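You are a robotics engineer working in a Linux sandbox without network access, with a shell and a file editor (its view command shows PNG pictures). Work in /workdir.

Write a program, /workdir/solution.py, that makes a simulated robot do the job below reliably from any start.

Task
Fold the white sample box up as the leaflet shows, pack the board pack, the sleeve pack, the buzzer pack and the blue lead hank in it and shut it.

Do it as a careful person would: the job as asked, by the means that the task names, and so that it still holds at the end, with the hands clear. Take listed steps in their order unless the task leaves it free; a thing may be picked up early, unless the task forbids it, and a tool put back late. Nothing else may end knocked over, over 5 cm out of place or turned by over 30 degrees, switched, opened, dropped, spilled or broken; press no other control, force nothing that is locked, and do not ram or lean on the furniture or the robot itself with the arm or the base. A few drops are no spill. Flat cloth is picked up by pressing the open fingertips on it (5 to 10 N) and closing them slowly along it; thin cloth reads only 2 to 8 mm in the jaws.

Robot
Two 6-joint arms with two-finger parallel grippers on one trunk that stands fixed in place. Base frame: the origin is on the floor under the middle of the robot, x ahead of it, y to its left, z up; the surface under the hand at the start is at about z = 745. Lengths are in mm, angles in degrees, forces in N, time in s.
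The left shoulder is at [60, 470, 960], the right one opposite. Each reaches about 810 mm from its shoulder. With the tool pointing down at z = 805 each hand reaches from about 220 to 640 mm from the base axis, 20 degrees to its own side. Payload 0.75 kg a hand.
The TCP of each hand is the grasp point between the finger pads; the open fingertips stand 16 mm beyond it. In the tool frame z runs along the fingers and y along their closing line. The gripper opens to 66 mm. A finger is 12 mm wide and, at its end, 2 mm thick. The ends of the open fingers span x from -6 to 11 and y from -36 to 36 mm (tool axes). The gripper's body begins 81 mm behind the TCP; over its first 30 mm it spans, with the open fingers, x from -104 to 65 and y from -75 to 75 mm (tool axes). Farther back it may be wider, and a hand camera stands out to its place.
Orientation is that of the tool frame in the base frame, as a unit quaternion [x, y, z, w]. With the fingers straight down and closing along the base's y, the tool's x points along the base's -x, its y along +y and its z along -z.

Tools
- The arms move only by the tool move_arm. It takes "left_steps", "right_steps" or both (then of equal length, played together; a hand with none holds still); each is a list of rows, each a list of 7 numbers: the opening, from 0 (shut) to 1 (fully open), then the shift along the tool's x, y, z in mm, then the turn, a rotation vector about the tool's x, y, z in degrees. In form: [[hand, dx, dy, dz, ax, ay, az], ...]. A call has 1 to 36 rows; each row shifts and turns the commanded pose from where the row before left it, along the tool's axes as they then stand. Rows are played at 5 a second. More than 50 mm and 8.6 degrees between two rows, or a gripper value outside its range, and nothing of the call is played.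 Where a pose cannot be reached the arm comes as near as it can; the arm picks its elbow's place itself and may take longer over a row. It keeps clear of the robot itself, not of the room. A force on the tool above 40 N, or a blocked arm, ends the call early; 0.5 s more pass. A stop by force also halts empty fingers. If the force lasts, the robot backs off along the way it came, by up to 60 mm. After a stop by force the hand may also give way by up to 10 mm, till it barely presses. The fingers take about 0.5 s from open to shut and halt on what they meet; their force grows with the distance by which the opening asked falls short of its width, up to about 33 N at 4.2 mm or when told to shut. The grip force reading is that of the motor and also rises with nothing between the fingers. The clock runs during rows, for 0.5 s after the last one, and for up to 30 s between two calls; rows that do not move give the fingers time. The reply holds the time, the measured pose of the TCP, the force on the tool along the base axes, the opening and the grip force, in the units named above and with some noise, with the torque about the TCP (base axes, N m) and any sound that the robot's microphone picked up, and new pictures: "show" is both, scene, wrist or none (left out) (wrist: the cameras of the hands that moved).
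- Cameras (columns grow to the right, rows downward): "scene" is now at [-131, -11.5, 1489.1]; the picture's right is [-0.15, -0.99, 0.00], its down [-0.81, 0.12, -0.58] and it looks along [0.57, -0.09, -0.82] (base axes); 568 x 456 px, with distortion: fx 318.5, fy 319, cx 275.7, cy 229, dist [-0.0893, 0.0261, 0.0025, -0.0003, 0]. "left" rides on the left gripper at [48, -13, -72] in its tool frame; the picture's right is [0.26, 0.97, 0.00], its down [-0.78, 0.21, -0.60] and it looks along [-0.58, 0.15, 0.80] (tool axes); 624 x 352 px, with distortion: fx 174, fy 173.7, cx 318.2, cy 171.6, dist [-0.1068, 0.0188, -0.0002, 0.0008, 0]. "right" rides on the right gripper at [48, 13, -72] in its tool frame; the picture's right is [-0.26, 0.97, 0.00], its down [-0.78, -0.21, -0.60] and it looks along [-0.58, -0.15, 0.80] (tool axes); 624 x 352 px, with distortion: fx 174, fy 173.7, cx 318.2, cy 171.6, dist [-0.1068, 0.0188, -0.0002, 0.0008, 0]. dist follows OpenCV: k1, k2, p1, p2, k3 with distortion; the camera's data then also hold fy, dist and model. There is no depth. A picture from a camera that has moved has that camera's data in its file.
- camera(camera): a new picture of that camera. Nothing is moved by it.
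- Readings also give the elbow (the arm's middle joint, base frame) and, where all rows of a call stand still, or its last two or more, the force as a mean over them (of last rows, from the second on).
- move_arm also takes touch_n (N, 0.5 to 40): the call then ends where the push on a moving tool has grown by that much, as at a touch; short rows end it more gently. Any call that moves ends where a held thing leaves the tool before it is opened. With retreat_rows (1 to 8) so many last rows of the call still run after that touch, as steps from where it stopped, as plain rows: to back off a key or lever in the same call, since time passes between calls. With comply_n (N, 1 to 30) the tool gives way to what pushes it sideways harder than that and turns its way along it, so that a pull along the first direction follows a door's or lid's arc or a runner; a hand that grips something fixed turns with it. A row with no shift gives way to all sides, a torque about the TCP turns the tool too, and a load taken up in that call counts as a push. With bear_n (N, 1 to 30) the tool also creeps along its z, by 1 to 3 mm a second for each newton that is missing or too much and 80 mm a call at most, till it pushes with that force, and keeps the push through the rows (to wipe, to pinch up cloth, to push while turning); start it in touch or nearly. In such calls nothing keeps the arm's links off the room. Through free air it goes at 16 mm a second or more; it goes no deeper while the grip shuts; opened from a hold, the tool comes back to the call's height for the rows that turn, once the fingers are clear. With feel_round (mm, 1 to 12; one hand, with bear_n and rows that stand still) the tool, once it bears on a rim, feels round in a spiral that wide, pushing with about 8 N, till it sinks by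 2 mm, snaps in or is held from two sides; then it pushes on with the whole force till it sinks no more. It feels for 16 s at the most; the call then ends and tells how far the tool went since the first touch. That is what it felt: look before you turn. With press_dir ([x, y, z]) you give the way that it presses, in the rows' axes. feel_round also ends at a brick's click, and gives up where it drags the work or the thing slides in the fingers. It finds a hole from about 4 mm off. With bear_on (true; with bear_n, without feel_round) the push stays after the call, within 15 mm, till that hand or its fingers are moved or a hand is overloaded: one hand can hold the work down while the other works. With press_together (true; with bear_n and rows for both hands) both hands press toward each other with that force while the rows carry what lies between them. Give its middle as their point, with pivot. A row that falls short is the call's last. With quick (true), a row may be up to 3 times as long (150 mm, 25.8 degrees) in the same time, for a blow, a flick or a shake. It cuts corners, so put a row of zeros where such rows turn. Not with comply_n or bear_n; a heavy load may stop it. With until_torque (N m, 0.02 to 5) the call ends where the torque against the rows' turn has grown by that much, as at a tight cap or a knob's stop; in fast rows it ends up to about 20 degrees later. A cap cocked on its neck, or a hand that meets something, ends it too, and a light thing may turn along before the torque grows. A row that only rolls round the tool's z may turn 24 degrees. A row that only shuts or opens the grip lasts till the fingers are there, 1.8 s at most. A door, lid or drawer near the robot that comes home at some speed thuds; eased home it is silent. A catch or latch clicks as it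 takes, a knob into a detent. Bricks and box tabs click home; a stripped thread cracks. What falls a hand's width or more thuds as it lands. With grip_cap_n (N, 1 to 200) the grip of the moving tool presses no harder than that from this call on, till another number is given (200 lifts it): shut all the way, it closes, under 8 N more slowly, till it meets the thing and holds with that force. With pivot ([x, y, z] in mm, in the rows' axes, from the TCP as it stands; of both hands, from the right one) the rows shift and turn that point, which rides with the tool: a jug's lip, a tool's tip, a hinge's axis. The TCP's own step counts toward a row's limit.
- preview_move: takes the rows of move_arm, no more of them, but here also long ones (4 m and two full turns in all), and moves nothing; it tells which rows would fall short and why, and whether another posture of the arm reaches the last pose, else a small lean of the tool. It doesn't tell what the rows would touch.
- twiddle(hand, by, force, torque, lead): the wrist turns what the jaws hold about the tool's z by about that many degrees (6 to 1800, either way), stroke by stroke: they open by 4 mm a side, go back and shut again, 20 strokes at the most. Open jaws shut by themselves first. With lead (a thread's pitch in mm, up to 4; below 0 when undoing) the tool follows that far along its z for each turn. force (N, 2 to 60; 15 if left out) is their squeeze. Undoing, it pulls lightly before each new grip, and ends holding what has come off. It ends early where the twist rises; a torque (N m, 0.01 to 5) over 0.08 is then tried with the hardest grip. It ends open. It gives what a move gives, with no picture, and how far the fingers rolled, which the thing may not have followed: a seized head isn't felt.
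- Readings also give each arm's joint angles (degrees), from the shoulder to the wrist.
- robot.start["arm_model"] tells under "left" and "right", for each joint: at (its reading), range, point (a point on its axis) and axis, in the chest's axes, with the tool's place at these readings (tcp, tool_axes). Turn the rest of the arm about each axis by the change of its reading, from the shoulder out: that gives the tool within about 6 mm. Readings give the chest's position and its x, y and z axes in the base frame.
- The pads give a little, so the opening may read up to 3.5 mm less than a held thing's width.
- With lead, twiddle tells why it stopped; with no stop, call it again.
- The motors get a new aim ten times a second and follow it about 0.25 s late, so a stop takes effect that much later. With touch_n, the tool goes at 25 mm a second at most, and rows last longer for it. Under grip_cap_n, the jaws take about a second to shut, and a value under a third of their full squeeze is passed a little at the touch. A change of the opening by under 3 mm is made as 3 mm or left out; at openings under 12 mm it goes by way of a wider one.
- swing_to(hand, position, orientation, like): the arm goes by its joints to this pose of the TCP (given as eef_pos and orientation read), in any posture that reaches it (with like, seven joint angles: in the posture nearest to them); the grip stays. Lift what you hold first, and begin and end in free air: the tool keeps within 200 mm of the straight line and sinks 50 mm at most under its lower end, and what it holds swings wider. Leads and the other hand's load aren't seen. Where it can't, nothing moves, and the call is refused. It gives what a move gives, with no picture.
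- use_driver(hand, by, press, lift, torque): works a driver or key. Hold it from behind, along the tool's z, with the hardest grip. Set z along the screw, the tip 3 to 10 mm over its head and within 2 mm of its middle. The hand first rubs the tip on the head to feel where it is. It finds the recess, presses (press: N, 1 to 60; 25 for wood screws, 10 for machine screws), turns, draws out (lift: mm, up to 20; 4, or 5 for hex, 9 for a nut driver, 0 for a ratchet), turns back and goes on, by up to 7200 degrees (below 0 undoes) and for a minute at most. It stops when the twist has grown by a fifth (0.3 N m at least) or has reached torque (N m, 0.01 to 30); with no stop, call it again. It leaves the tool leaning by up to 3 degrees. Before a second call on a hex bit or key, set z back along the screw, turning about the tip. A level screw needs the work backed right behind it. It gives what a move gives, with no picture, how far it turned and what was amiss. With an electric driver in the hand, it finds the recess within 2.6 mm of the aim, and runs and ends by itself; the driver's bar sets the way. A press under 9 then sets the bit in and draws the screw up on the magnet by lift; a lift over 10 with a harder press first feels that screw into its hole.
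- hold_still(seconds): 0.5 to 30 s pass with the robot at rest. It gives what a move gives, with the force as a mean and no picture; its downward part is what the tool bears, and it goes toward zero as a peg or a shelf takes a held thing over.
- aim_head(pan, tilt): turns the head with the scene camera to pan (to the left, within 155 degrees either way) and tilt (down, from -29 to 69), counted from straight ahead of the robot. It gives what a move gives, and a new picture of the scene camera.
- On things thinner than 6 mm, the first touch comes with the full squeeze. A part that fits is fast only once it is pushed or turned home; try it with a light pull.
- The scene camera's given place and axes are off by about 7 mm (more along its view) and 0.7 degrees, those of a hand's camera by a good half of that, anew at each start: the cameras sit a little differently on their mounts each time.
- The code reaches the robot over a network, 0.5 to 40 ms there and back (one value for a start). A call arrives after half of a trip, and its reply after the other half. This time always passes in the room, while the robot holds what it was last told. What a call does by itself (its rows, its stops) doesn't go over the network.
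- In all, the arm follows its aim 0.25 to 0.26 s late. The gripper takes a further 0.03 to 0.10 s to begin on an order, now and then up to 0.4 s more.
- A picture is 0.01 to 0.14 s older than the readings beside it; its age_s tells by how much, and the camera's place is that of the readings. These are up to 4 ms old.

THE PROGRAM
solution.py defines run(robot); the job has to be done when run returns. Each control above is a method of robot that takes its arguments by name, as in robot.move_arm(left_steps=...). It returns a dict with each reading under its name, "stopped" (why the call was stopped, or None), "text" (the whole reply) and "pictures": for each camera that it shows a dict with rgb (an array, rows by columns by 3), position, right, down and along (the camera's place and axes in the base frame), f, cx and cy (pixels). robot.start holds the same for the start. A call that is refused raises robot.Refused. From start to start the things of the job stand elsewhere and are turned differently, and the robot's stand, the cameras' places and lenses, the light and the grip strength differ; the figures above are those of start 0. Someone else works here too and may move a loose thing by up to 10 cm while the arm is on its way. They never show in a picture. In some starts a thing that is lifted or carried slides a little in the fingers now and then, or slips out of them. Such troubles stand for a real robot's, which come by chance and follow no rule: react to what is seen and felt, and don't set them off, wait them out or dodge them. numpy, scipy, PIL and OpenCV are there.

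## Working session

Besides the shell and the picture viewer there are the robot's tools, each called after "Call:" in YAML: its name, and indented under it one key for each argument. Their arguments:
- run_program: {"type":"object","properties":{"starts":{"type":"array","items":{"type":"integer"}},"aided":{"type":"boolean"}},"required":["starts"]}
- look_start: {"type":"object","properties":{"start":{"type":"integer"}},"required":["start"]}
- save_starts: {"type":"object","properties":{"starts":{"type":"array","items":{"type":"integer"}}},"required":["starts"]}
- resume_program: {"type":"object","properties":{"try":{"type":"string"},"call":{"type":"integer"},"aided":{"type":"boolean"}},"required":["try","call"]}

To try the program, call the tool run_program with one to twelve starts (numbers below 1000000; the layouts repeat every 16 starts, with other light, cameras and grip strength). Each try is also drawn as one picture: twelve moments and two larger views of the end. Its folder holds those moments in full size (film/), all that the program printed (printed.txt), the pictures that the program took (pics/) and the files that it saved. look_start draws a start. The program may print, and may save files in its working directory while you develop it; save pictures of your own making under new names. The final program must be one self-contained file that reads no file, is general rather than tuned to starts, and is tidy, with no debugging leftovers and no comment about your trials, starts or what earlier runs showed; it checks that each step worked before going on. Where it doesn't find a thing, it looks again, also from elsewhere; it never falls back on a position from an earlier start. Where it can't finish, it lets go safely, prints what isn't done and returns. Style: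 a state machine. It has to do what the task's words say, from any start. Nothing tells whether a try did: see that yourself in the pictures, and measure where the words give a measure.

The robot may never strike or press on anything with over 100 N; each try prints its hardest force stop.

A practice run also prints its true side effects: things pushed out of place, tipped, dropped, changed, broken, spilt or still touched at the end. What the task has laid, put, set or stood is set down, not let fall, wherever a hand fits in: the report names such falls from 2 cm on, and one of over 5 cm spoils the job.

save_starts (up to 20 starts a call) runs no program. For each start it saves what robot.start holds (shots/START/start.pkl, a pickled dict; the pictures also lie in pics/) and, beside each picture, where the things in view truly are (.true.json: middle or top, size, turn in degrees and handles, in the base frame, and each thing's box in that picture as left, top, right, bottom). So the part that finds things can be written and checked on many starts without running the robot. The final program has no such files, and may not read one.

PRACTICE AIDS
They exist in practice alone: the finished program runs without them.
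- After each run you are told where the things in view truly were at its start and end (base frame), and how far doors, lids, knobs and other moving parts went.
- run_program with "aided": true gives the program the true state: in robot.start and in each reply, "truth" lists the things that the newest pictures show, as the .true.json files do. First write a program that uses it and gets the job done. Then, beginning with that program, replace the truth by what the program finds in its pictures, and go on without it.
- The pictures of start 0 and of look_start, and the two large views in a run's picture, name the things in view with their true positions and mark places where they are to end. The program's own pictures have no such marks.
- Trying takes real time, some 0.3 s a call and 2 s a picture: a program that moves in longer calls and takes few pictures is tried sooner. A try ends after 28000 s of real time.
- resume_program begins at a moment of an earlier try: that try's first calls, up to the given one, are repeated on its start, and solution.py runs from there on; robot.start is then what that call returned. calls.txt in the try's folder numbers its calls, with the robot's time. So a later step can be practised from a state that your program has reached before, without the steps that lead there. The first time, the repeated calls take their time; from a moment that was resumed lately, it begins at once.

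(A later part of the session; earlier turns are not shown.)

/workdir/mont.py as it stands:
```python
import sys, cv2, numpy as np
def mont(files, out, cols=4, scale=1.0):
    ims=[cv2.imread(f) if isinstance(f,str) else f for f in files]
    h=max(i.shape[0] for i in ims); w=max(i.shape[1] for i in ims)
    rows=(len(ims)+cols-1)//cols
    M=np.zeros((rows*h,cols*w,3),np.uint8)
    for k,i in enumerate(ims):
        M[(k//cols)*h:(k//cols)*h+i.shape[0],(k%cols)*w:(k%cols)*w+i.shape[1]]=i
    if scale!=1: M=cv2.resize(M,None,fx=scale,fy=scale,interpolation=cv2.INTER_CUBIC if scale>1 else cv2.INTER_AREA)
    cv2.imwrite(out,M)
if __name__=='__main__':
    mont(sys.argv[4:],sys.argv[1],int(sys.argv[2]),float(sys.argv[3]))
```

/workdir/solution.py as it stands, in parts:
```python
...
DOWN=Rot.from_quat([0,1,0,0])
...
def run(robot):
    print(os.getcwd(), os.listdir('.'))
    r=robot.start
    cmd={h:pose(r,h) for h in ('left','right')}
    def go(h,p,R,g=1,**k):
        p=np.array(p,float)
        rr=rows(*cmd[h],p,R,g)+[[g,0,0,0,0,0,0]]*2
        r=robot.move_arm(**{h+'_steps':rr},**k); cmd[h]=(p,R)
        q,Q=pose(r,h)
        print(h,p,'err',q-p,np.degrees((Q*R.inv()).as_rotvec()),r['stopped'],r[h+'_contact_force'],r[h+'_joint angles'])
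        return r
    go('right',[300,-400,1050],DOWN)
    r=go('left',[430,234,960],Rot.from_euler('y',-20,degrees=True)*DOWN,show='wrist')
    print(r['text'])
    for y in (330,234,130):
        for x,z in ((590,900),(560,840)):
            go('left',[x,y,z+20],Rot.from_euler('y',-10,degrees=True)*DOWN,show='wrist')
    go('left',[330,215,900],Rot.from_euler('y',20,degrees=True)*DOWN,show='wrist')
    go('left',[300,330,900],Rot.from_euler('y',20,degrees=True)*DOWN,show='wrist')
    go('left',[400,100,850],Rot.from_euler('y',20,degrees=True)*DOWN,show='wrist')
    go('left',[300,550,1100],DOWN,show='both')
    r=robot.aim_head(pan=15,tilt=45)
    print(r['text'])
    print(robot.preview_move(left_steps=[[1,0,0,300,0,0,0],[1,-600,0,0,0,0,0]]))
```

Call:
run_program:
  starts: [1]

```text
start 1: the program ran to its end; ended at 28 s after 14 calls; force stops 0; side effects: none; picture: runs/003_start1/film.png
truly, at the start (base frame, mm): white sample box middle [377.0, 215.0, 746.0], turned 32.0 degrees; board pack middle [427.0, -55.0, 755.0], turned -7.0 degrees; white sample box inside top [376.0, 216.0, 748.0], turned 32.0 degrees; sleeve pack middle [313.0, -139.0, 754.0], turned -118.0 degrees; buzzer pack middle [570.0, 3.0, 754.0], turned 9.0 degrees; blue lead hank middle [410.0, -147.0, 755.0], turned 127.0 degrees; white sample box right side middle [473.0, 274.0, 746.0], turned to -0.0 degrees (shut 90.0, open 0.0); white sample box right back ear middle [418.0, 362.0, 746.0], turned to 0.0 degrees (shut 90.0, open 0.0); white sample box back wall middle [322.0, 304.0, 746.0], turned to -0.0 degrees (shut 90.0, open 0.0); white sample box right front ear middle [528.0, 185.0, 746.0], turned to -0.0 degrees (shut 90.0, open 0.0); white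 sample box right lid wing middle [354.0, 445.0, 746.0], turned to 0.0 degrees (shut 90.0, open 0.0); leaflet middle [714.0, 234.0, 878.0], turned -90.0 degrees; white sample box front wall middle [432.0, 126.0, 746.0], turned to -0.0 degrees (shut 90.0, open 0.0); white sample box lid middle [270.0, 389.0, 746.0], turned to -0.0 degrees (shut 90.0, open 0.0); white sample box wall top middle [448.0, 101.0, 746.0], turned to -0.0 degrees (shut 90.0, open 0.0); white sample box left side middle [282.0, 156.0, 746.0], turned to 0.0 degrees (shut 90.0, open 0.0)
truly, at the end (base frame, mm): white sample box middle [377.0, 215.0, 746.0], turned 32.0 degrees; board pack middle [427.0, -55.0, 755.0], turned -7.0 degrees; white sample box inside top [376.0, 216.0, 748.0], turned 32.0 degrees; sleeve pack middle [313.0, -139.0, 754.0], turned -118.0 degrees; buzzer pack middle [570.0, 3.0, 754.0], turned 9.0 degrees; blue lead hank middle [410.0, -147.0, 755.0], turned 127.0 degrees; white sample box lid flap middle [220.0, 469.0, 746.0], turned to 0.0 degrees (shut 90.0, open 0.0); white sample box right lid wing middle [354.0, 445.0, 746.0], turned to 0.0 degrees (shut 90.0, open 0.0); white sample box lid middle [270.0, 389.0, 746.0], turned to -0.0 degrees (shut 90.0, open 0.0); white sample box right back ear middle [418.0, 362.0, 746.0], turned to 0.0 degrees (shut 90.0, open 0.0); white sample box left lid wing middle [182.0, 338.0, 746.0], turned to 0.0 degrees (shut 90.0, open 0.0); white sample box back wall middle [322.0, 304.0, 746.0], turned to -0.0 degrees (shut 90.0, open 0.0)
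truly, parts that move: white sample box right side turns from 90 (shut) to 0 (open) degrees: -0 at the start, -0 to -0 on the way, -0 at the end; white sample box right back ear turns from 90 (shut) to 0 (open) degrees: 0 at the start, 0 to 0 on the way, 0 at the end; white sample box back wall turns from 90 (shut) to 0 (open) degrees: -0 at the start, -0 to -0 on the way, -0 at the end; white sample box right front ear turns from 90 (shut) to 0 (open) degrees: -0 at the start, -0 to -0 on the way, -0 at the end; white sample box right lid wing turns from 90 (shut) to 0 (open) degrees: 0 at the start, 0 to 0 on the way, 0 at the end; white sample box front wall turns from 90 (shut) to 0 (open) degrees: -0 at the start, -0 to -0 on the way, -0 at the end; white sample box lid turns from 90 (shut) to 0 (open) degrees: -0 at the start, -0 to -0 on the way, -0 at the end; white sample box wall top turns from 90 (shut) to 0 (open) degrees: -0 at the start, -0 to -0 on the way, -0 at the end
60.0]
chest axes: [[1.0, 0.0, 0.0], [0.0, 1.0, 0.0], [0.0, 0.0, 1.0]]
head pan, tilt: [4.4, 61.8]
left [590. 330. 920.] err [-0.8 -0.8  4.5] [-0.2 -0.4  0.1] None [-18.9, 5.0, -2.3] [15.9, 34.2, 0.0, 66.2, -2.8, 69.7, 16.6]
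left [560. 330. 860.] err [-0.6  1.  -9.8] [0.1 1.2 0.2] None [15.8, -3.7, -2.1] [16.6, 34.1, 0.0, 81.0, -3.1, 56.6, 18.2]
left [590. 234. 920.] err [0.3 0.5 4.5] [-0.2 -0.3  0.2] None [-21.9, 11.6, -3.5] [25.4, 43.0, 0.0, 50.4, -4.3, 77.3, 26.1]
left [560. 234. 860.] err [ -1.2   2.3 -17.9] [0.8 1.7 0.2] None [18.3, -9.6, -4.1] [26.7, 41.9, 0.0, 68.4, -5.0, 62.8, 28.8]
left [590. 130. 920.] err [-3.5 18.9 -7.1] [-0.1 -0.3 -0. ] None [-11.2, 8.9, 0.8] [33.2, 61.9, 0.0, 16.4, -5.5, 93.0, 32.4]
left [560. 130. 860.] err [ -6.7  21.5 -32.1] [1.3 1.6 0.1] None [24.5, -16.6, -3.1] [34.8, 52.4, 0.0, 51.2, -6.2, 70.4, 36.6]
left [330. 215. 900.] err [ -4.4  19.5 -19.2] [1.1 0.2 0.2] None [11.6, -8.0, -4.5] [35.5, 19.2, 0.0, 102.0, 11.1, 76.3, 31.6]
left [300. 330. 900.] err [ -4.6  16.1 -14.7] [ 0.3  0.4 -0.3] None [10.0, -5.9, -4.4] [22.3, 5.9, 0.0, 121.0, 7.7, 72.5, 18.5]
left [400. 100. 850.] err [-3.4 19.6 -7.7] [ 0.1 -0.7 -0.1] None [-15.0, 13.4, 0.2] [41.1, 44.3, 0.0, 65.7, 12.5, 85.1, 38.1]
left [ 300.  550. 1100.] err [ -5.7  18.5 -17.2] [-1.   0.7 -0.1] None [1.9, 0.3, -6.5] [-23.3, -19.1, 0.0, 105.3, 0.6, 94.8, -23.3]
time: 28.0
left_eef_pos: [294.3, 568.6, 1083.2]
left_orientation: [0.0, 1.0, -0.008, -0.005]
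left_contact_force: [1.4, -0.8, -6.4]
left_wrist_torque: [0.15, -0.21, 0.02]
left_opening: 65.9
left_gripper_force: 0.0
left_joint angles: [-23.3, -19.1, 0.0, 105.3, 0.6, 94.8, -23.3]
left_elbow: [21.9, 453.0, 1263.1]
right_eef_pos: [300.0, -400.9, 1047.0]
right_orientation: [0.0, 1.0, 0.006, -0.003]
right_contact_force: [3.2, 1.5, -0.3]
right_wrist_torque: [-0.08, 0.05, -0.01]
right_opening: 65.9
right_gripper_force: 0.1
right_joint angles: [15.4, -20.5, 0.0, 113.4, 0.8, 87.4, 15.4]
right_elbow: [12.9, -482.9, 1261.9]
chest position: [-0.1, -0.1, 960.0]
chest axes: [[1.0, 0.0, 0.0], [0.0, 1.0, 0.0], [0.0, 0.0, 1.0]]
head pan, tilt: [15.0, 45.1]
{'stopped': None, 'text': 'left hand would fall short: row 2 (row 2: joint 2 at its end (1 is at the shoulder); short by 241.0 mm and 0.0 degrees; no clear posture reaches the last pose from here)', 'left hand would fall short': 'row 2 (row 2: joint 2 at its end (1 is at the shoulder); short by 241.0 mm and 0.0 degrees; no clear posture reaches the last pose from here)', 'pictures': {}}
```

```bash
cd /workdir; ls -R runs/003_start1; head -30 runs/003_start1/printed.txt; cat runs/003_start1/calls.txt; python3 mont.py v/a.png 3 1 runs/003_start1/pics/*left.png
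```

```text
runs/003_start1:
calls.txt
film
film.png
pics
printed.txt
solution.py

runs/003_start1/film:
00_0s.png
01_7s.png
02_7s.png
03_14s.png
04_14s.png
05_20s.png
06_20s.png
07_27s.png
08_27s.png
09_28s.png
10_28s.png
11_28s.png

runs/003_start1/pics:
000_left.json
000_left.png
000_right.json
000_right.png
000_scene.json
000_scene.png
002_left.json
002_left.png
003_left.json
003_left.png
005_left.json
005_left.png
006_left.json
006_left.png
007_left.json
007_left.png
008_left.json
008_left.png
010_left.json
010_left.png
011_left.json
011_left.png
012_left.json
012_left.png
014_left.json
014_left.png
015_left.json
015_left.png
015_scene.json
015_scene.png
016_scene.json
016_scene.png
/workdir/runs/003_start1 ['.link', 'solution.py', 'printed.txt', 'pics']
right [ 300. -400. 1050.] err [ 0.9 -0.3 -3. ] [0.6 0.6 0. ] None [10.0, 4.0, 4.7] [15.5, -20.1, 0.0, 113.1, 0.7, 87.5, 15.4]
left [430. 234. 960.] err [ 1.7  1.4 -9.2] [0.8 1.1 0.1] None [14.3, -10.4, -0.7] [37.7, 9.3, 0.0, 101.5, -14.6, 55.4, 44.5]
time: 4.9
left_eef_pos: [431.7, 235.4, 950.8]
left_orientation: [0.0, 0.986, 0.007, 0.164]
left_contact_force: [14.3, -10.4, -0.7]
left_mean force: [12.75, -8.99, -0.77]
left_wrist_torque: [0.13, 0.28, 0.09]
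left_opening: 65.9
left_gripper_force: 0.1
left_joint angles: [37.7, 9.3, 0.0, 101.5, -14.6, 55.4, 44.5]
left_elbow: [144.9, 404.1, 1246.0]
right_eef_pos: [300.7, -400.4, 1046.8]
right_orientation: [0.0, 1.0, 0.005, -0.005]
right_contact_force: [8.7, 4.0, 3.7]
right_mean force: [8.89, 3.41, 4.41]
right_wrist_torque: [-0.16, 0.23, -0.03]
right_opening: 65.9
right_gripper_force: 0.1
right_joint angles: [15.5, -20.1, 0.0, 113.1, 0.7, 87.5, 15.4]
right_elbow: [13.9, -483.1, 1262.0]
left joints allow a turn about the tool's z of: [220.0, -130.0]
chest position: [-0.1, -0.1, 960.0]
chest axes: [[1.0, 0.0, 0.0], [0.0, 1.0, 0.0], [0.0, 0.0, 1.0]]
head pan, tilt: [4.4, 61.8]
left [590. 330. 920.] err [-0.8 -0.8  4.5] [-0.2 -0.4  0.1] None [-18.9, 5.0, -2.3] [15.9, 34.2, 0.0, 66.2, -2.8, 69.7, 16.6]
left [560. 330. 860.] err [-0.6  1.  -9.8] [0.1 1.2 0.2] None [15.8, -3.7, -2.1] [16.6, 34.1, 0.0, 81.0, -3.1, 56.6, 18.2]
left [590. 234. 920.] err [0.3 0.5 4.5] [-0.2 -0.3  0.2] None [-21.9, 11.6, -3.5] [25.4, 43.0, 0.0, 50.4, -4.3, 77.3, 26.1]
left [560. 234. 860.] err [ -1.2   2.3 -17.9] [0.8 1.7 0.2] None [18.3, -9.6, -4.1] [26.7, 41.9, 0.0, 68.4, -5.0, 62.8, 28.8]
1 3.2 s move_arm
2 4.9 s move_arm
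3 7.2 s move_arm
4 8.7 s move_arm
5 10.5 s move_arm
6 12.0 s move_arm
7 13.5 s move_arm
8 15.1 s move_arm
9 17.8 s move_arm
10 19.5 s move_arm
11 22.2 s move_arm
12 26.8 s move_arm
13 28.0 s aim_head
14 28.0 s preview_move
```

View /workdir/v/a.png

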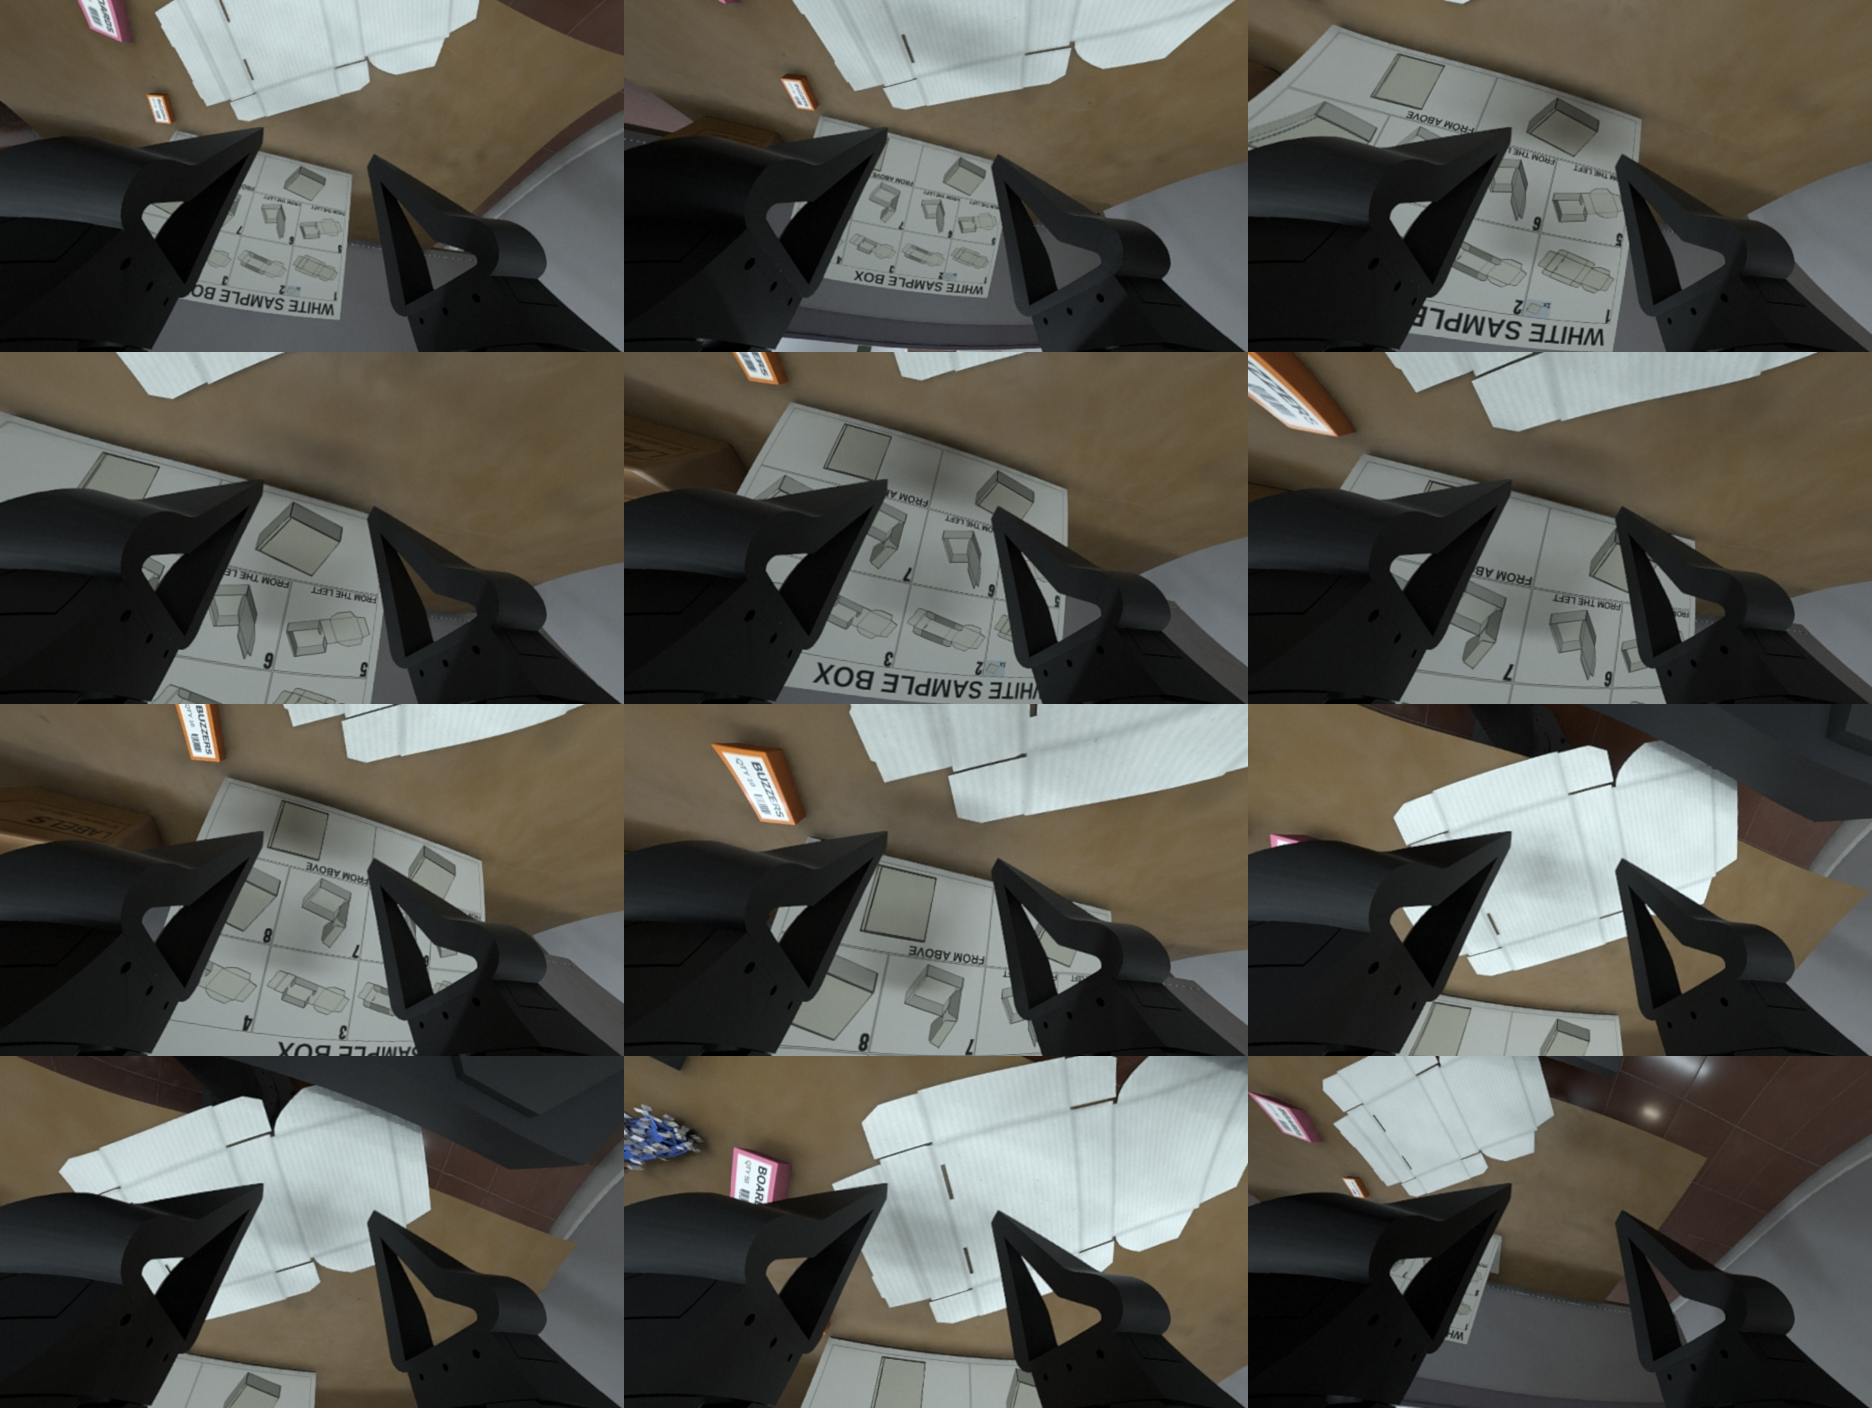

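```bash
cd /workdir; python3 - <<'E'
s=open('solution.py').read()
i=s.index("    r=go('left',[430,234,960]")
s=s[:i]+'''    go('left',[500,300,1040],Rot.from_euler('y',-60,degrees=True)*DOWN)
    for x,z in ((690,1000),(650,915)):
        for y in (390,290,190,90):
            go('left',[x,y,z],Rot.from_euler('y',-75,degrees=True)*DOWN,show='wrist')
        go('left',[x-50,90,z],Rot.from_euler('y',-75,degrees=True)*DOWN)
        go('left',[x-50,390,z-50],Rot.from_euler('y',-75,degrees=True)*DOWN)
'''
open('solution.py','w').write(s)
E
```

```text
(no output)
```

Call:
run_program:
  starts: [1]

```text
start 1: the program ran to its end; ended at 29 s after 14 calls; force stops 0; side effects: none; picture: runs/004_start1/film.png
truly, at the start (base frame, mm): white sample box middle [377.0, 215.0, 746.0], turned 32.0 degrees; board pack middle [427.0, -55.0, 755.0], turned -7.0 degrees; white sample box inside top [376.0, 216.0, 748.0], turned 32.0 degrees; sleeve pack middle [313.0, -139.0, 754.0], turned -118.0 degrees; buzzer pack middle [570.0, 3.0, 754.0], turned 9.0 degrees; blue lead hank middle [410.0, -147.0, 755.0], turned 127.0 degrees; white sample box right side middle [473.0, 274.0, 746.0], turned to -0.0 degrees (shut 90.0, open 0.0); white sample box right back ear middle [418.0, 362.0, 746.0], turned to 0.0 degrees (shut 90.0, open 0.0); white sample box back wall middle [322.0, 304.0, 746.0], turned to -0.0 degrees (shut 90.0, open 0.0); white sample box right front ear middle [528.0, 185.0, 746.0], turned to -0.0 degrees (shut 90.0, open 0.0); white sample box right lid wing middle [354.0, 445.0, 746.0], turned to 0.0 degrees (shut 90.0, open 0.0); leaflet middle [714.0, 234.0, 878.0], turned -90.0 degrees; white sample box front wall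 middle [432.0, 126.0, 746.0], turned to -0.0 degrees (shut 90.0, open 0.0); white sample box lid middle [270.0, 389.0, 746.0], turned to -0.0 degrees (shut 90.0, open 0.0); white sample box wall top middle [448.0, 101.0, 746.0], turned to -0.0 degrees (shut 90.0, open 0.0); white sample box left side middle [282.0, 156.0, 746.0], turned to 0.0 degrees (shut 90.0, open 0.0)
truly, at the end (base frame, mm): white sample box middle [377.0, 215.0, 746.0], turned 32.0 degrees; board pack middle [427.0, -55.0, 755.0], turned -7.0 degrees; white sample box inside top [376.0, 216.0, 748.0], turned 32.0 degrees; sleeve pack middle [313.0, -139.0, 754.0], turned -118.0 degrees; buzzer pack middle [570.0, 3.0, 754.0], turned 9.0 degrees; blue lead hank middle [410.0, -147.0, 755.0], turned 127.0 degrees; leaflet middle [714.0, 234.0, 878.0], turned -90.0 degrees; white sample box right side middle [473.0, 274.0, 746.0], turned to -0.0 degrees (shut 90.0, open 0.0); white sample box right back ear middle [418.0, 362.0, 746.0], turned to 0.0 degrees (shut 90.0, open 0.0); white sample box right front ear middle [528.0, 185.0, 746.0], turned to -0.0 degrees (shut 90.0, open 0.0); white sample box right lid wing middle [354.0, 445.0, 746.0], turned to 0.0 degrees (shut 90.0, open 0.0); white sample box back wall middle [322.0, 304.0, 746.0], turned to -0.0 degrees (shut 90.0, open 0.0); white sample box front wall middle [432.0, 126.0, 746.0], turned to -0.0 degrees (shut 90.0, open 0.0); white sample box lid middle [270.0, 389.0, 746.0], turned to -0.0 degrees (shut 90.0, open 0.0); white sample box wall top middle [448.0, 101.0, 746.0], turned to -0.0 degrees (shut 90.0, open 0.0); white sample box inner wall middle [463.0, 77.0, 746.0], turned to -0.0 degrees (shut 90.0, open 0.0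)
truly, parts that move: white sample box right side turns from 90 (shut) to 0 (open) degrees: -0 at the start, -0 to -0 on the way, -0 at the end; white sample box right back ear turns from 90 (shut) to 0 (open) degrees: 0 at the start, 0 to 0 on the way, 0 at the end; white sample box back wall turns from 90 (shut) to 0 (open) degrees: -0 at the start, -0 to -0 on the way, -0 at the end; white sample box right front ear turns from 90 (shut) to 0 (open) degrees: -0 at the start, -0 to -0 on the way, -0 at the end; white sample box right lid wing turns from 90 (shut) to 0 (open) degrees: 0 at the start, 0 to 0 on the way, 0 at the end; white sample box front wall turns from 90 (shut) to 0 (open) degrees: -0 at the start, -0 to -0 on the way, -0 at the end; white sample box lid turns from 90 (shut) to 0 (open) degrees: -0 at the start, -0 to -0 on the way, -0 at the end; white sample box wall top turns from 90 (shut) to 0 (open) degrees: -0 at the start, -0 to -0 on the way, -0 at the end
/workdir/runs/004_start1 ['.link', 'solution.py', 'printed.txt', 'pics']
right [ 300. -400. 1050.] err [ 0.8  0.1 -2.9] [ 0.5  0.8 -0.1] None [10.0, 4.0, 4.6] [15.7, -20.0, 0.0, 112.9, 0.7, 87.7, 15.7]
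left [ 500.  300. 1040.] err [ 2.2  0.7 -6. ] [0.6 0.5 0.3] None [12.8, -8.3, -0.7] [32.4, -2.2, 0.0, 117.2, -71.8, 29.8, 86.7]
left [ 690.  390. 1000.] err [-2.  -1.   3.5] [-0.3 -0.  -0.2] None [-14.4, -0.1, 1.8] [10.5, 25.4, 0.0, 94.6, -145.4, 17.7, 149.5]
left [ 690.  290. 1000.] err [-1.3  0.4  3.4] [-0.1 -0.  -0.1] None [-11.9, 5.9, 1.9] [22.4, 30.2, 0.0, 86.3, -114.4, 23.8, 122.5]
left [ 690.  190. 1000.] err [-0.9  1.1  3.7] [ 0. -0.  0.] None [-15.4, 10.2, 2.0] [32.6, 39.0, 0.0, 70.6, -93.3, 31.5, 103.2]
left [ 690.   90. 1000.] err [-0.3  0.   2.8] [ 0.3 -0.  -0. ] None [-17.7, 16.6, 0.5] [41.0, 55.2, 0.0, 40.2, -73.5, 41.5, 80.8]
left [ 640.   90. 1000.] err [  2.9  -1.1 -25.6] [ 1.6  1.5 -0.1] None [18.1, -16.3, -4.2] [44.3, 47.3, 0.0, 59.8, -84.0, 42.8, 95.8]
left [640. 390. 950.] err [  0.4  -2.3 -15.4] [ 0.2  1.4 -0. ] None [13.5, -4.2, -8.8] [11.9, 26.1, 0.0, 108.9, -156.9, 30.2, 162.9]
left [650. 390. 915.] err [-2.3 -1.7  2.5] [-0.2  0.2 -0.1] None [-11.6, 1.9, 6.0] [11.6, 29.7, 0.0, 107.7, -159.8, 33.6, 166.1]
left [650. 290. 915.] err [-0.4  2.   4. ] [-0.2 -0.   0. ] None [-10.9, 6.0, 4.3] [24.2, 33.8, 0.0, 99.5, -136.3, 34.9, 148.7]
left [650. 190. 915.] err [0.1 1.9 4.5] [ 0. -0.  0.] None [-12.2, 8.8, 4.9] [35.0, 41.1, 0.0, 84.8, -114.7, 37.5, 130.3]
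left [650.  90. 915.] err [0.5 1.2 3.4] [ 0.2 -0.2 -0. ] None [-14.1, 14.8, 3.7] [43.6, 53.1, 0.0, 61.2, -94.5, 42.1, 109.5]
left [600.  90. 915.] err [  0.9   2.7 -23.3] [1.8 1.4 0.1] None [14.0, -14.4, -9.0] [47.4, 48.8, 0.0, 74.6, -99.3, 46.2, 118.8]
left [600. 390. 865.] err [ -0.6  -0.5 -14.3] [ 0.2  1.6 -0.1] None [8.4, -3.0, -8.1] [13.0, 34.4, 0.0, 118.1, -162.8, 46.7, 171.5]
```

```bash
cd /workdir; python3 - <<'E'
import cv2,json,glob,numpy as np
from mont import mont
def proj(cam,P):
    d=P-np.array(cam['position']); z=d@np.array(cam['along'])
    x=d@np.array(cam['right'])/z; y=d@np.array(cam['down'])/z
    k1,k2,p1,p2,k3=cam['dist']; r2=x*x+y*y; f=1+k1*r2+k2*r2*r2
    u=x*f+2*p1*x*y+p2*(r2+2*x*x); v=y*f+p1*(r2+2*y*y)+2*p2*x*y
    return cam['f']*u+cam['cx'],cam['fy']*v+cam['cy']
fs=sorted(glob.glob('runs/004_start1/pics/0*left.png'))[1:]
ims=[]
for f in fs[:4]+fs[4:8]:
    cam=json.load(open(f[:-3]+'json')); im=cv2.imread(f)
    c=np.array(cam['position']); 
    up=np.array([.45,0,.89]); o=np.array([660,234,745.])
    t=(c-o)@up
    a,b=np.meshgrid(np.linspace(130,-130,560),np.linspace(t+60,t-90,323))
    P=o+np.array([0,1,0])*(a+c[1]-234)[...,None]+up*b[...,None]
    u,v=proj(cam,P)
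    r=cv2.remap(im,u.astype('f4'),v.astype('f4'),cv2.INTER_CUBIC)
    ims.append(np.clip(r*1.8,0,255).astype('u1'))
mont(ims,'v/a.png',3)
E
```

```text
(no output)
```

View /workdir/v/a.png

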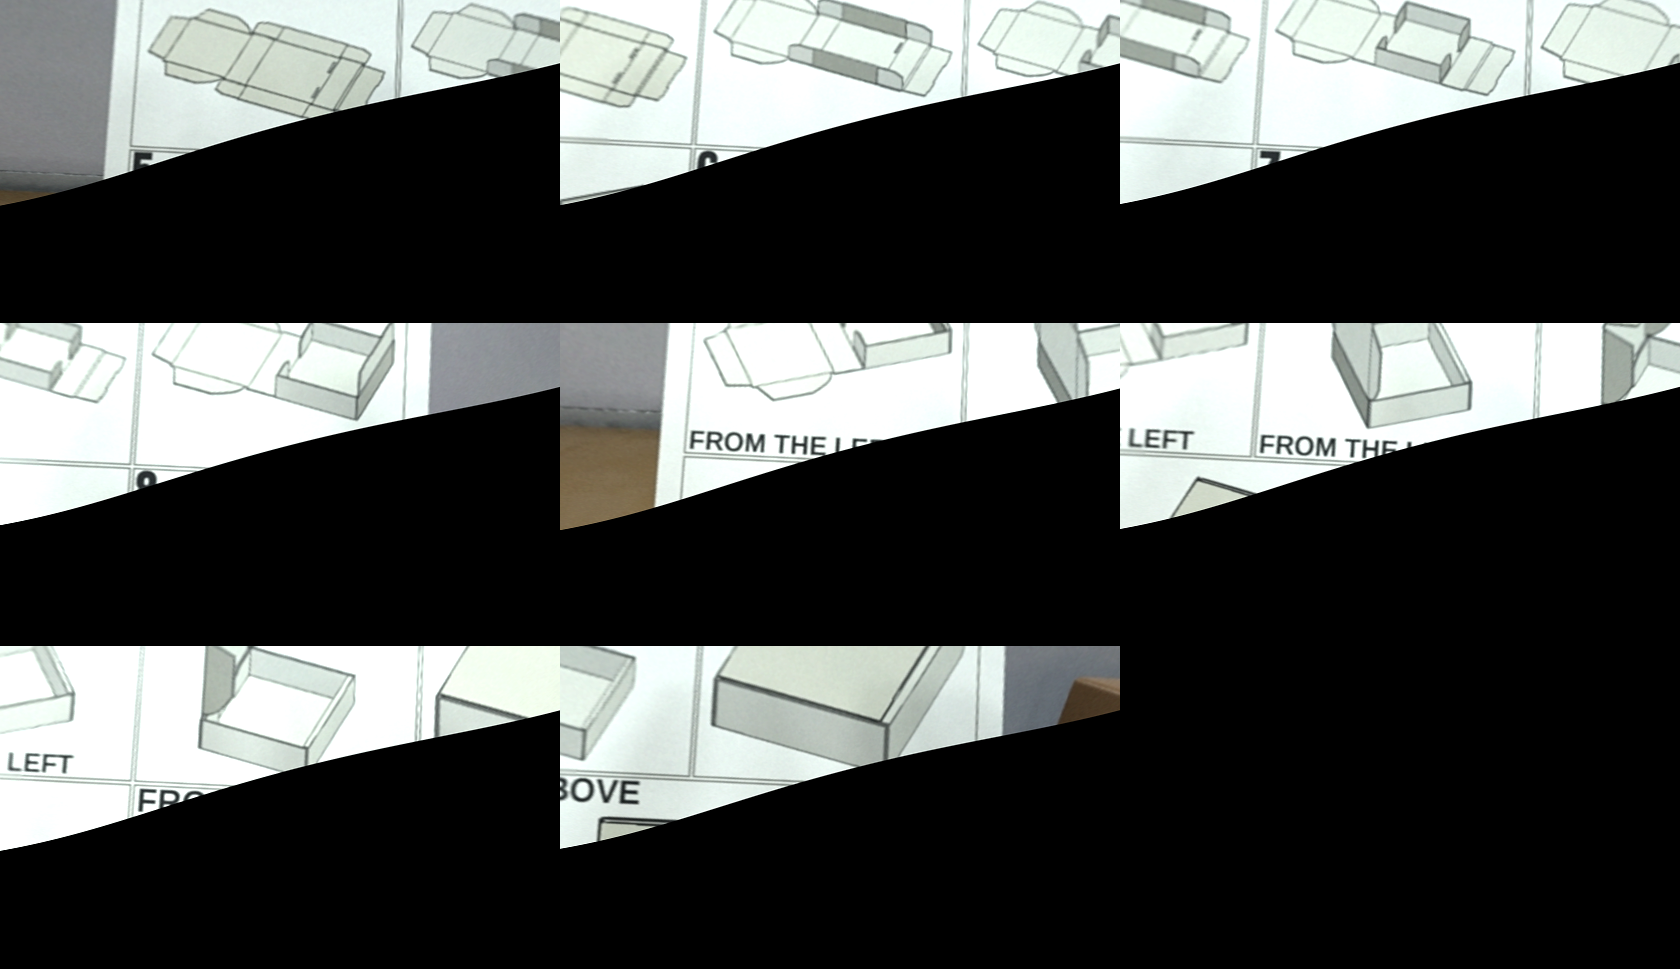

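```bash
cd /workdir; python3 - <<'E'
import cv2,json,glob,numpy as np
from mont import mont
def proj(cam,P):
    d=P-np.array(cam['position']); z=d@np.array(cam['along'])
    x=d@np.array(cam['right'])/z; y=d@np.array(cam['down'])/z
    k1,k2,p1,p2,k3=cam['dist']; r2=x*x+y*y; f=1+k1*r2+k2*r2*r2
    u=x*f+2*p1*x*y+p2*(r2+2*x*x); v=y*f+p1*(r2+2*y*y)+2*p2*x*y
    return cam['f']*u+cam['cx'],cam['fy']*v+cam['cy']
fs=sorted(glob.glob('runs/004_start1/pics/0*left.png'))[1:]
ims=[]
for f in fs[:4]+fs[4:8]:
    cam=json.load(open(f[:-3]+'json')); im=cv2.imread(f)
    c=np.array(cam['position']); 
    up=np.array([.45,0,.89]); o=np.array([660,234,745.])
    t=(c-o)@up
    a,b=np.meshgrid(np.linspace(70,-70,420),np.linspace(t+105,t+5,300))
    P=o+np.array([0,1,0])*(a+c[1]-234)[...,None]+up*b[...,None]
    u,v=proj(cam,P)
    r=cv2.remap(im,u.astype('f4'),v.astype('f4'),cv2.INTER_CUBIC)
    ims.append(np.clip(r*1.4,0,255).astype('u1'))
mont(ims,'v/a.png',4)
E
```

```text
(no output)
```

View /workdir/v/a.png

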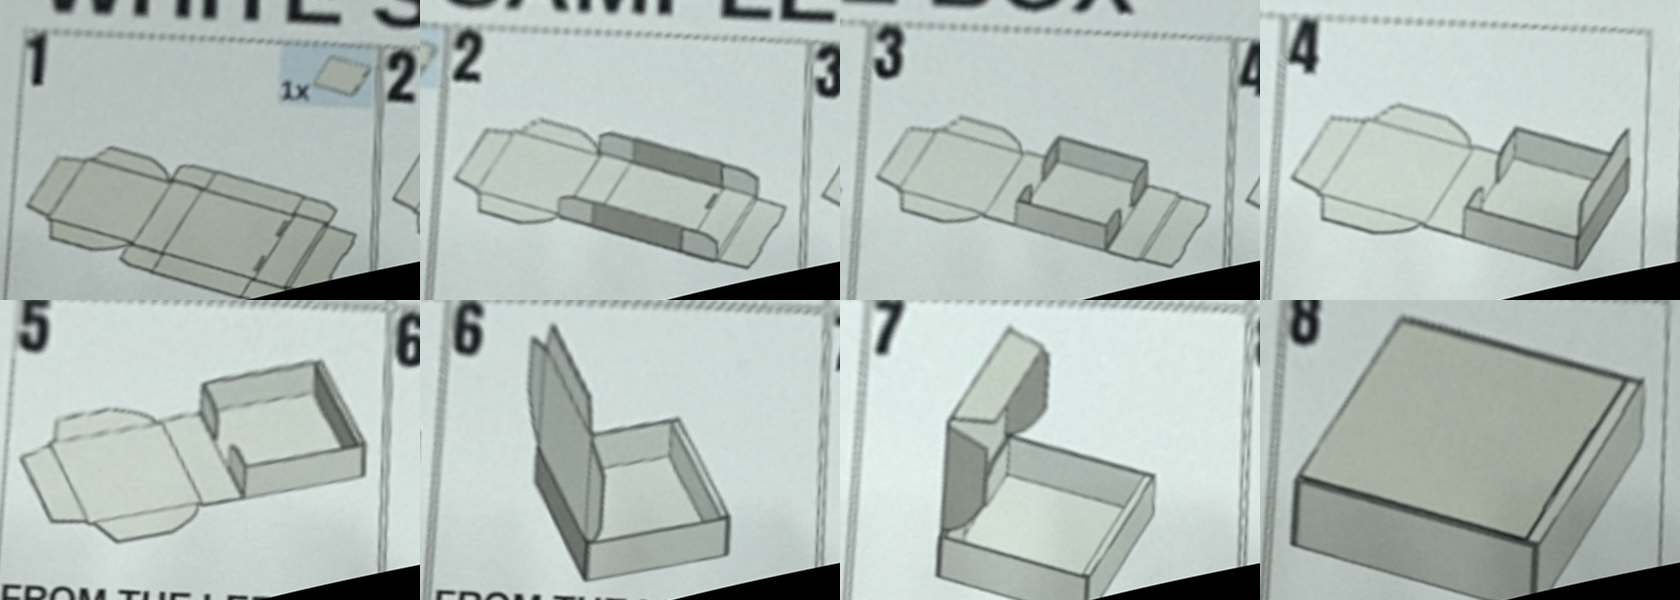

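```bash
cd /workdir; mkdir -p dev
cat > dev/kin.py <<'E'
import numpy as np
from scipy.spatial.transform import Rotation as Rot
SIDE={'left':1,'right':-1}
L1=np.hypot(300,60); A1=np.arctan2(60,300); L2=300.; L3=199.7
def rx(a): c,s=np.cos(a),np.sin(a); return np.array([[1,0,0],[0,c,-s],[0,s,c]])
def ry(a): c,s=np.cos(a),np.sin(a); return np.array([[c,0,s],[0,1,0],[-s,0,c]])
def rz(a): c,s=np.cos(a),np.sin(a); return np.array([[c,-s,0],[s,c,0],[0,0,1]])
def fk(h,q,full=False):
    s=SIDE[h]; o=np.array([60,470*s,960.])
    R0=rz(-s*q[0]); e=o+R0@ry(q[1]+A1)@[0,0,L1]
    R1=R0@ry(q[1]+q[2]); w=e+R1[:,2]*L2
    R2=R1@rz(-s*q[3]); R3=R2@ry(q[4]); R=R3@rz(-s*q[5])
    p=w+R[:,2]*L3
    if full: return p,R,np.array([o,o,e,w,w,w]),np.array([[0,0,-s],R0[:,1],R0[:,1],-s*R1[:,2],R2[:,1],-s*R[:,2]])
    return p,R
def jac(h,q):
    p,R,O,A=fk(h,q,True)
    return np.vstack([np.cross(A,p-O).T,A.T])
def ik(h,p,R,near):
    s=SIDE[h]; w=p-R[:,2]*L3-np.array([60,470*s,960.])
    az=np.arctan2(w[1],w[0]); r=np.hypot(w[0],w[1]); d=np.hypot(r,w[2])
    if d>L1+L2-.5: return None
    a=np.arccos((L1*L1+d*d-L2*L2)/(2*L1*d)); b=np.arccos((L2*L2+d*d-L1*L1)/(2*L2*d)); t=np.arctan2(r,w[2])
    q1=t-a-A1; q2=t+b-q1
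    M=(rz(az)@ry(q1+q2)).T@R
    q4=np.arccos(np.clip(M[2,2],-1,1)); a3=np.arctan2(M[1,2],M[0,2]); a5=np.arctan2(M[2,1],-M[2,0])
    wr=lambda x:(x+np.pi)%(2*np.pi)-np.pi
    c=[np.array([-s*az,q1,q2,wr(-s*a3),q4,wr(-s*a5)]),np.array([-s*az,q1,q2,wr(-s*a3+np.pi),-q4,wr(-s*a5+np.pi)])]
    return min(c,key=lambda x:np.abs(x-near).sum())
def joints(r,h): return np.radians(np.delete(np.array(r[h+'_joint angles'],float),2))
E
python3 - <<'E'
import sys,pickle; sys.path.insert(0,'dev')
from kin import *
np.set_printoptions(precision=2,suppress=True,linewidth=200)
for s in range(4):
    d=pickle.load(open(f'shots/{s}/start.pkl','rb'))
    for h in SIDE:
        q=joints(d,h); p,R=fk(h,q)
        print(p-d[h+'_eef_pos'],np.degrees((Rot.from_matrix(R)*Rot.from_quat(d[h+'_orientation']).inv()).as_rotvec()),np.degrees(ik(h,p,R,q)-q))
for h,q,p in (('left',[37.7, 9.3, 101.5, -14.6, 55.4, 44.5],[431.7, 235.4, 950.8]),('right',[15.4, -20.5, 113.4, 0.8, 87.4, 15.4],[300.0, -400.9, 1047.0])):
    print(fk(h,np.radians(q))[0]-p,Rot.from_matrix(fk(h,np.radians(q))[1]).as_quat())
E
```

```text
[ 0.29 -0.39  0.25] [-0.01  0.    0.01] [ 0.  0. -0.  0.  0. -0.]
[0.12 0.65 0.29] [-0.05 -0.    0.09] [ 0. -0.  0.  0.  0.  0.]
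[ 0.39 -0.16 -0.05] [-0.05 -0.    0.01] [ 0.  0.  0. -0.  0.  0.]
[ 0.23  0.4  -0.26] [ 0.05  0.07 -0.02] [-0. -0.  0.  0. -0.  0.]
[ 0.09 -0.62 -0.1 ] [ 0.08  0.1  -0.1 ] [ 0. -0.  0.  0.  0.  0.]
[-0.06  0.56  0.02] [-0.04  0.13  0.09] [ 0.  0. -0.  0.  0.  0.]
[ 0.19 -0.46  0.29] [-0.02  0.08 -0.1 ] [ 0.  0.  0.  0. -0.  0.]
[0.33 0.3  0.27] [ 0.19 -0.    0.08] [ 0. -0.  0.  0. -0.  0.]
[-0.07 -0.26  0.05] [0.   0.99 0.01 0.16]
[ 0.   -0.1   0.16] [ 0.    1.    0.01 -0.  ]
```

```bash
cd /workdir; cat > solution.py <<'E'
import numpy as np, sys, pickle, time
sys.path.insert(0,'/workdir/dev')
from kin import *
DOWN=np.diag([-1.,1,-1])
def rv(R): return Rot.from_matrix(R).as_rotvec()
def rm(v): return Rot.from_rotvec(v).as_matrix()
def pose(r,h): return np.array(r[h+'_eef_pos'],float), Rot.from_quat(r[h+'_orientation']).as_matrix()
def run(robot):
    t0=time.time()
    rng=np.random.default_rng(int(robot.start['left_eef_pos'][0]))
    r=robot.start; log=[]
    cmd={h:pose(r,h) for h in SIDE}; qc={h:joints(r,h) for h in SIDE}
    def path(h,p1,R1,n):
        p,R=cmd[h]; w=rv(R.T@R1)/n; out=[]; q=qc[h]; qs=[q]
        for i in range(n):
            out.append([1.,*map(float,(R@rm(w*i)).T@((p1-p)/n)),*map(float,np.degrees(w))])
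            q2=ik(h,p+(p1-p)*(i+1)/n,R@rm(w*(i+1)),q)
            if q2 is None or q2[4]<.35 or q2[4]>2.1 or q2[2]<.5 or q2[2]>2.5 or np.abs(q2[[3,5]]).max()>2.7 or np.abs(q2-q).max()>.3: return None
            q=q2; qs.append(q)
        return out,qs
    for k in range(90):
        kind=k%6
        n=[10,3,2,2,2,4][kind]; sz=[0,30,8,3,8,15][kind]
        st={}; tg={}; Q={}
        for h,s in SIDE.items():
            while 1:
                if kind==0:
                    p1=np.array([rng.uniform(280,520),s*rng.uniform(130,330),rng.uniform(850,950)])
                    R1=rm(np.r_[rng.uniform(-.5,.5,2),0])@rz(rng.uniform(-1.2,1.2))@DOWN
                else:
                    p1=cmd[h][0]+rng.uniform(-1,1,3)*sz; R1=rm(rng.uniform(-1,1,3)*sz/200)@cmd[h][1]
                if np.linalg.norm(p1-cmd[h][0])/n>48 or np.degrees(np.linalg.norm(rv(cmd[h][1].T@R1)))/n>8.4 or p1[2]<830: continue
                x=path(h,p1,R1,n)
                if x: break
            st[h+'_steps']=x[0]+[[1,0,0,0,0,0,0]]*(k//6%3); Q[h]=x[1]; tg[h]=(p1,R1)
        r=robot.move_arm(**st)
        for h in SIDE: cmd[h]=tg[h]; qc[h]=Q[h][-1]
        log.append((Q,r))
        if k%10==9:
            r=robot.hold_still(seconds=2); log.append(({h:[qc[h]] for h in SIDE},r))
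    pickle.dump(log,open('log.pkl','wb'))
    print(time.time()-t0)
E
```

```text
(no output)
```

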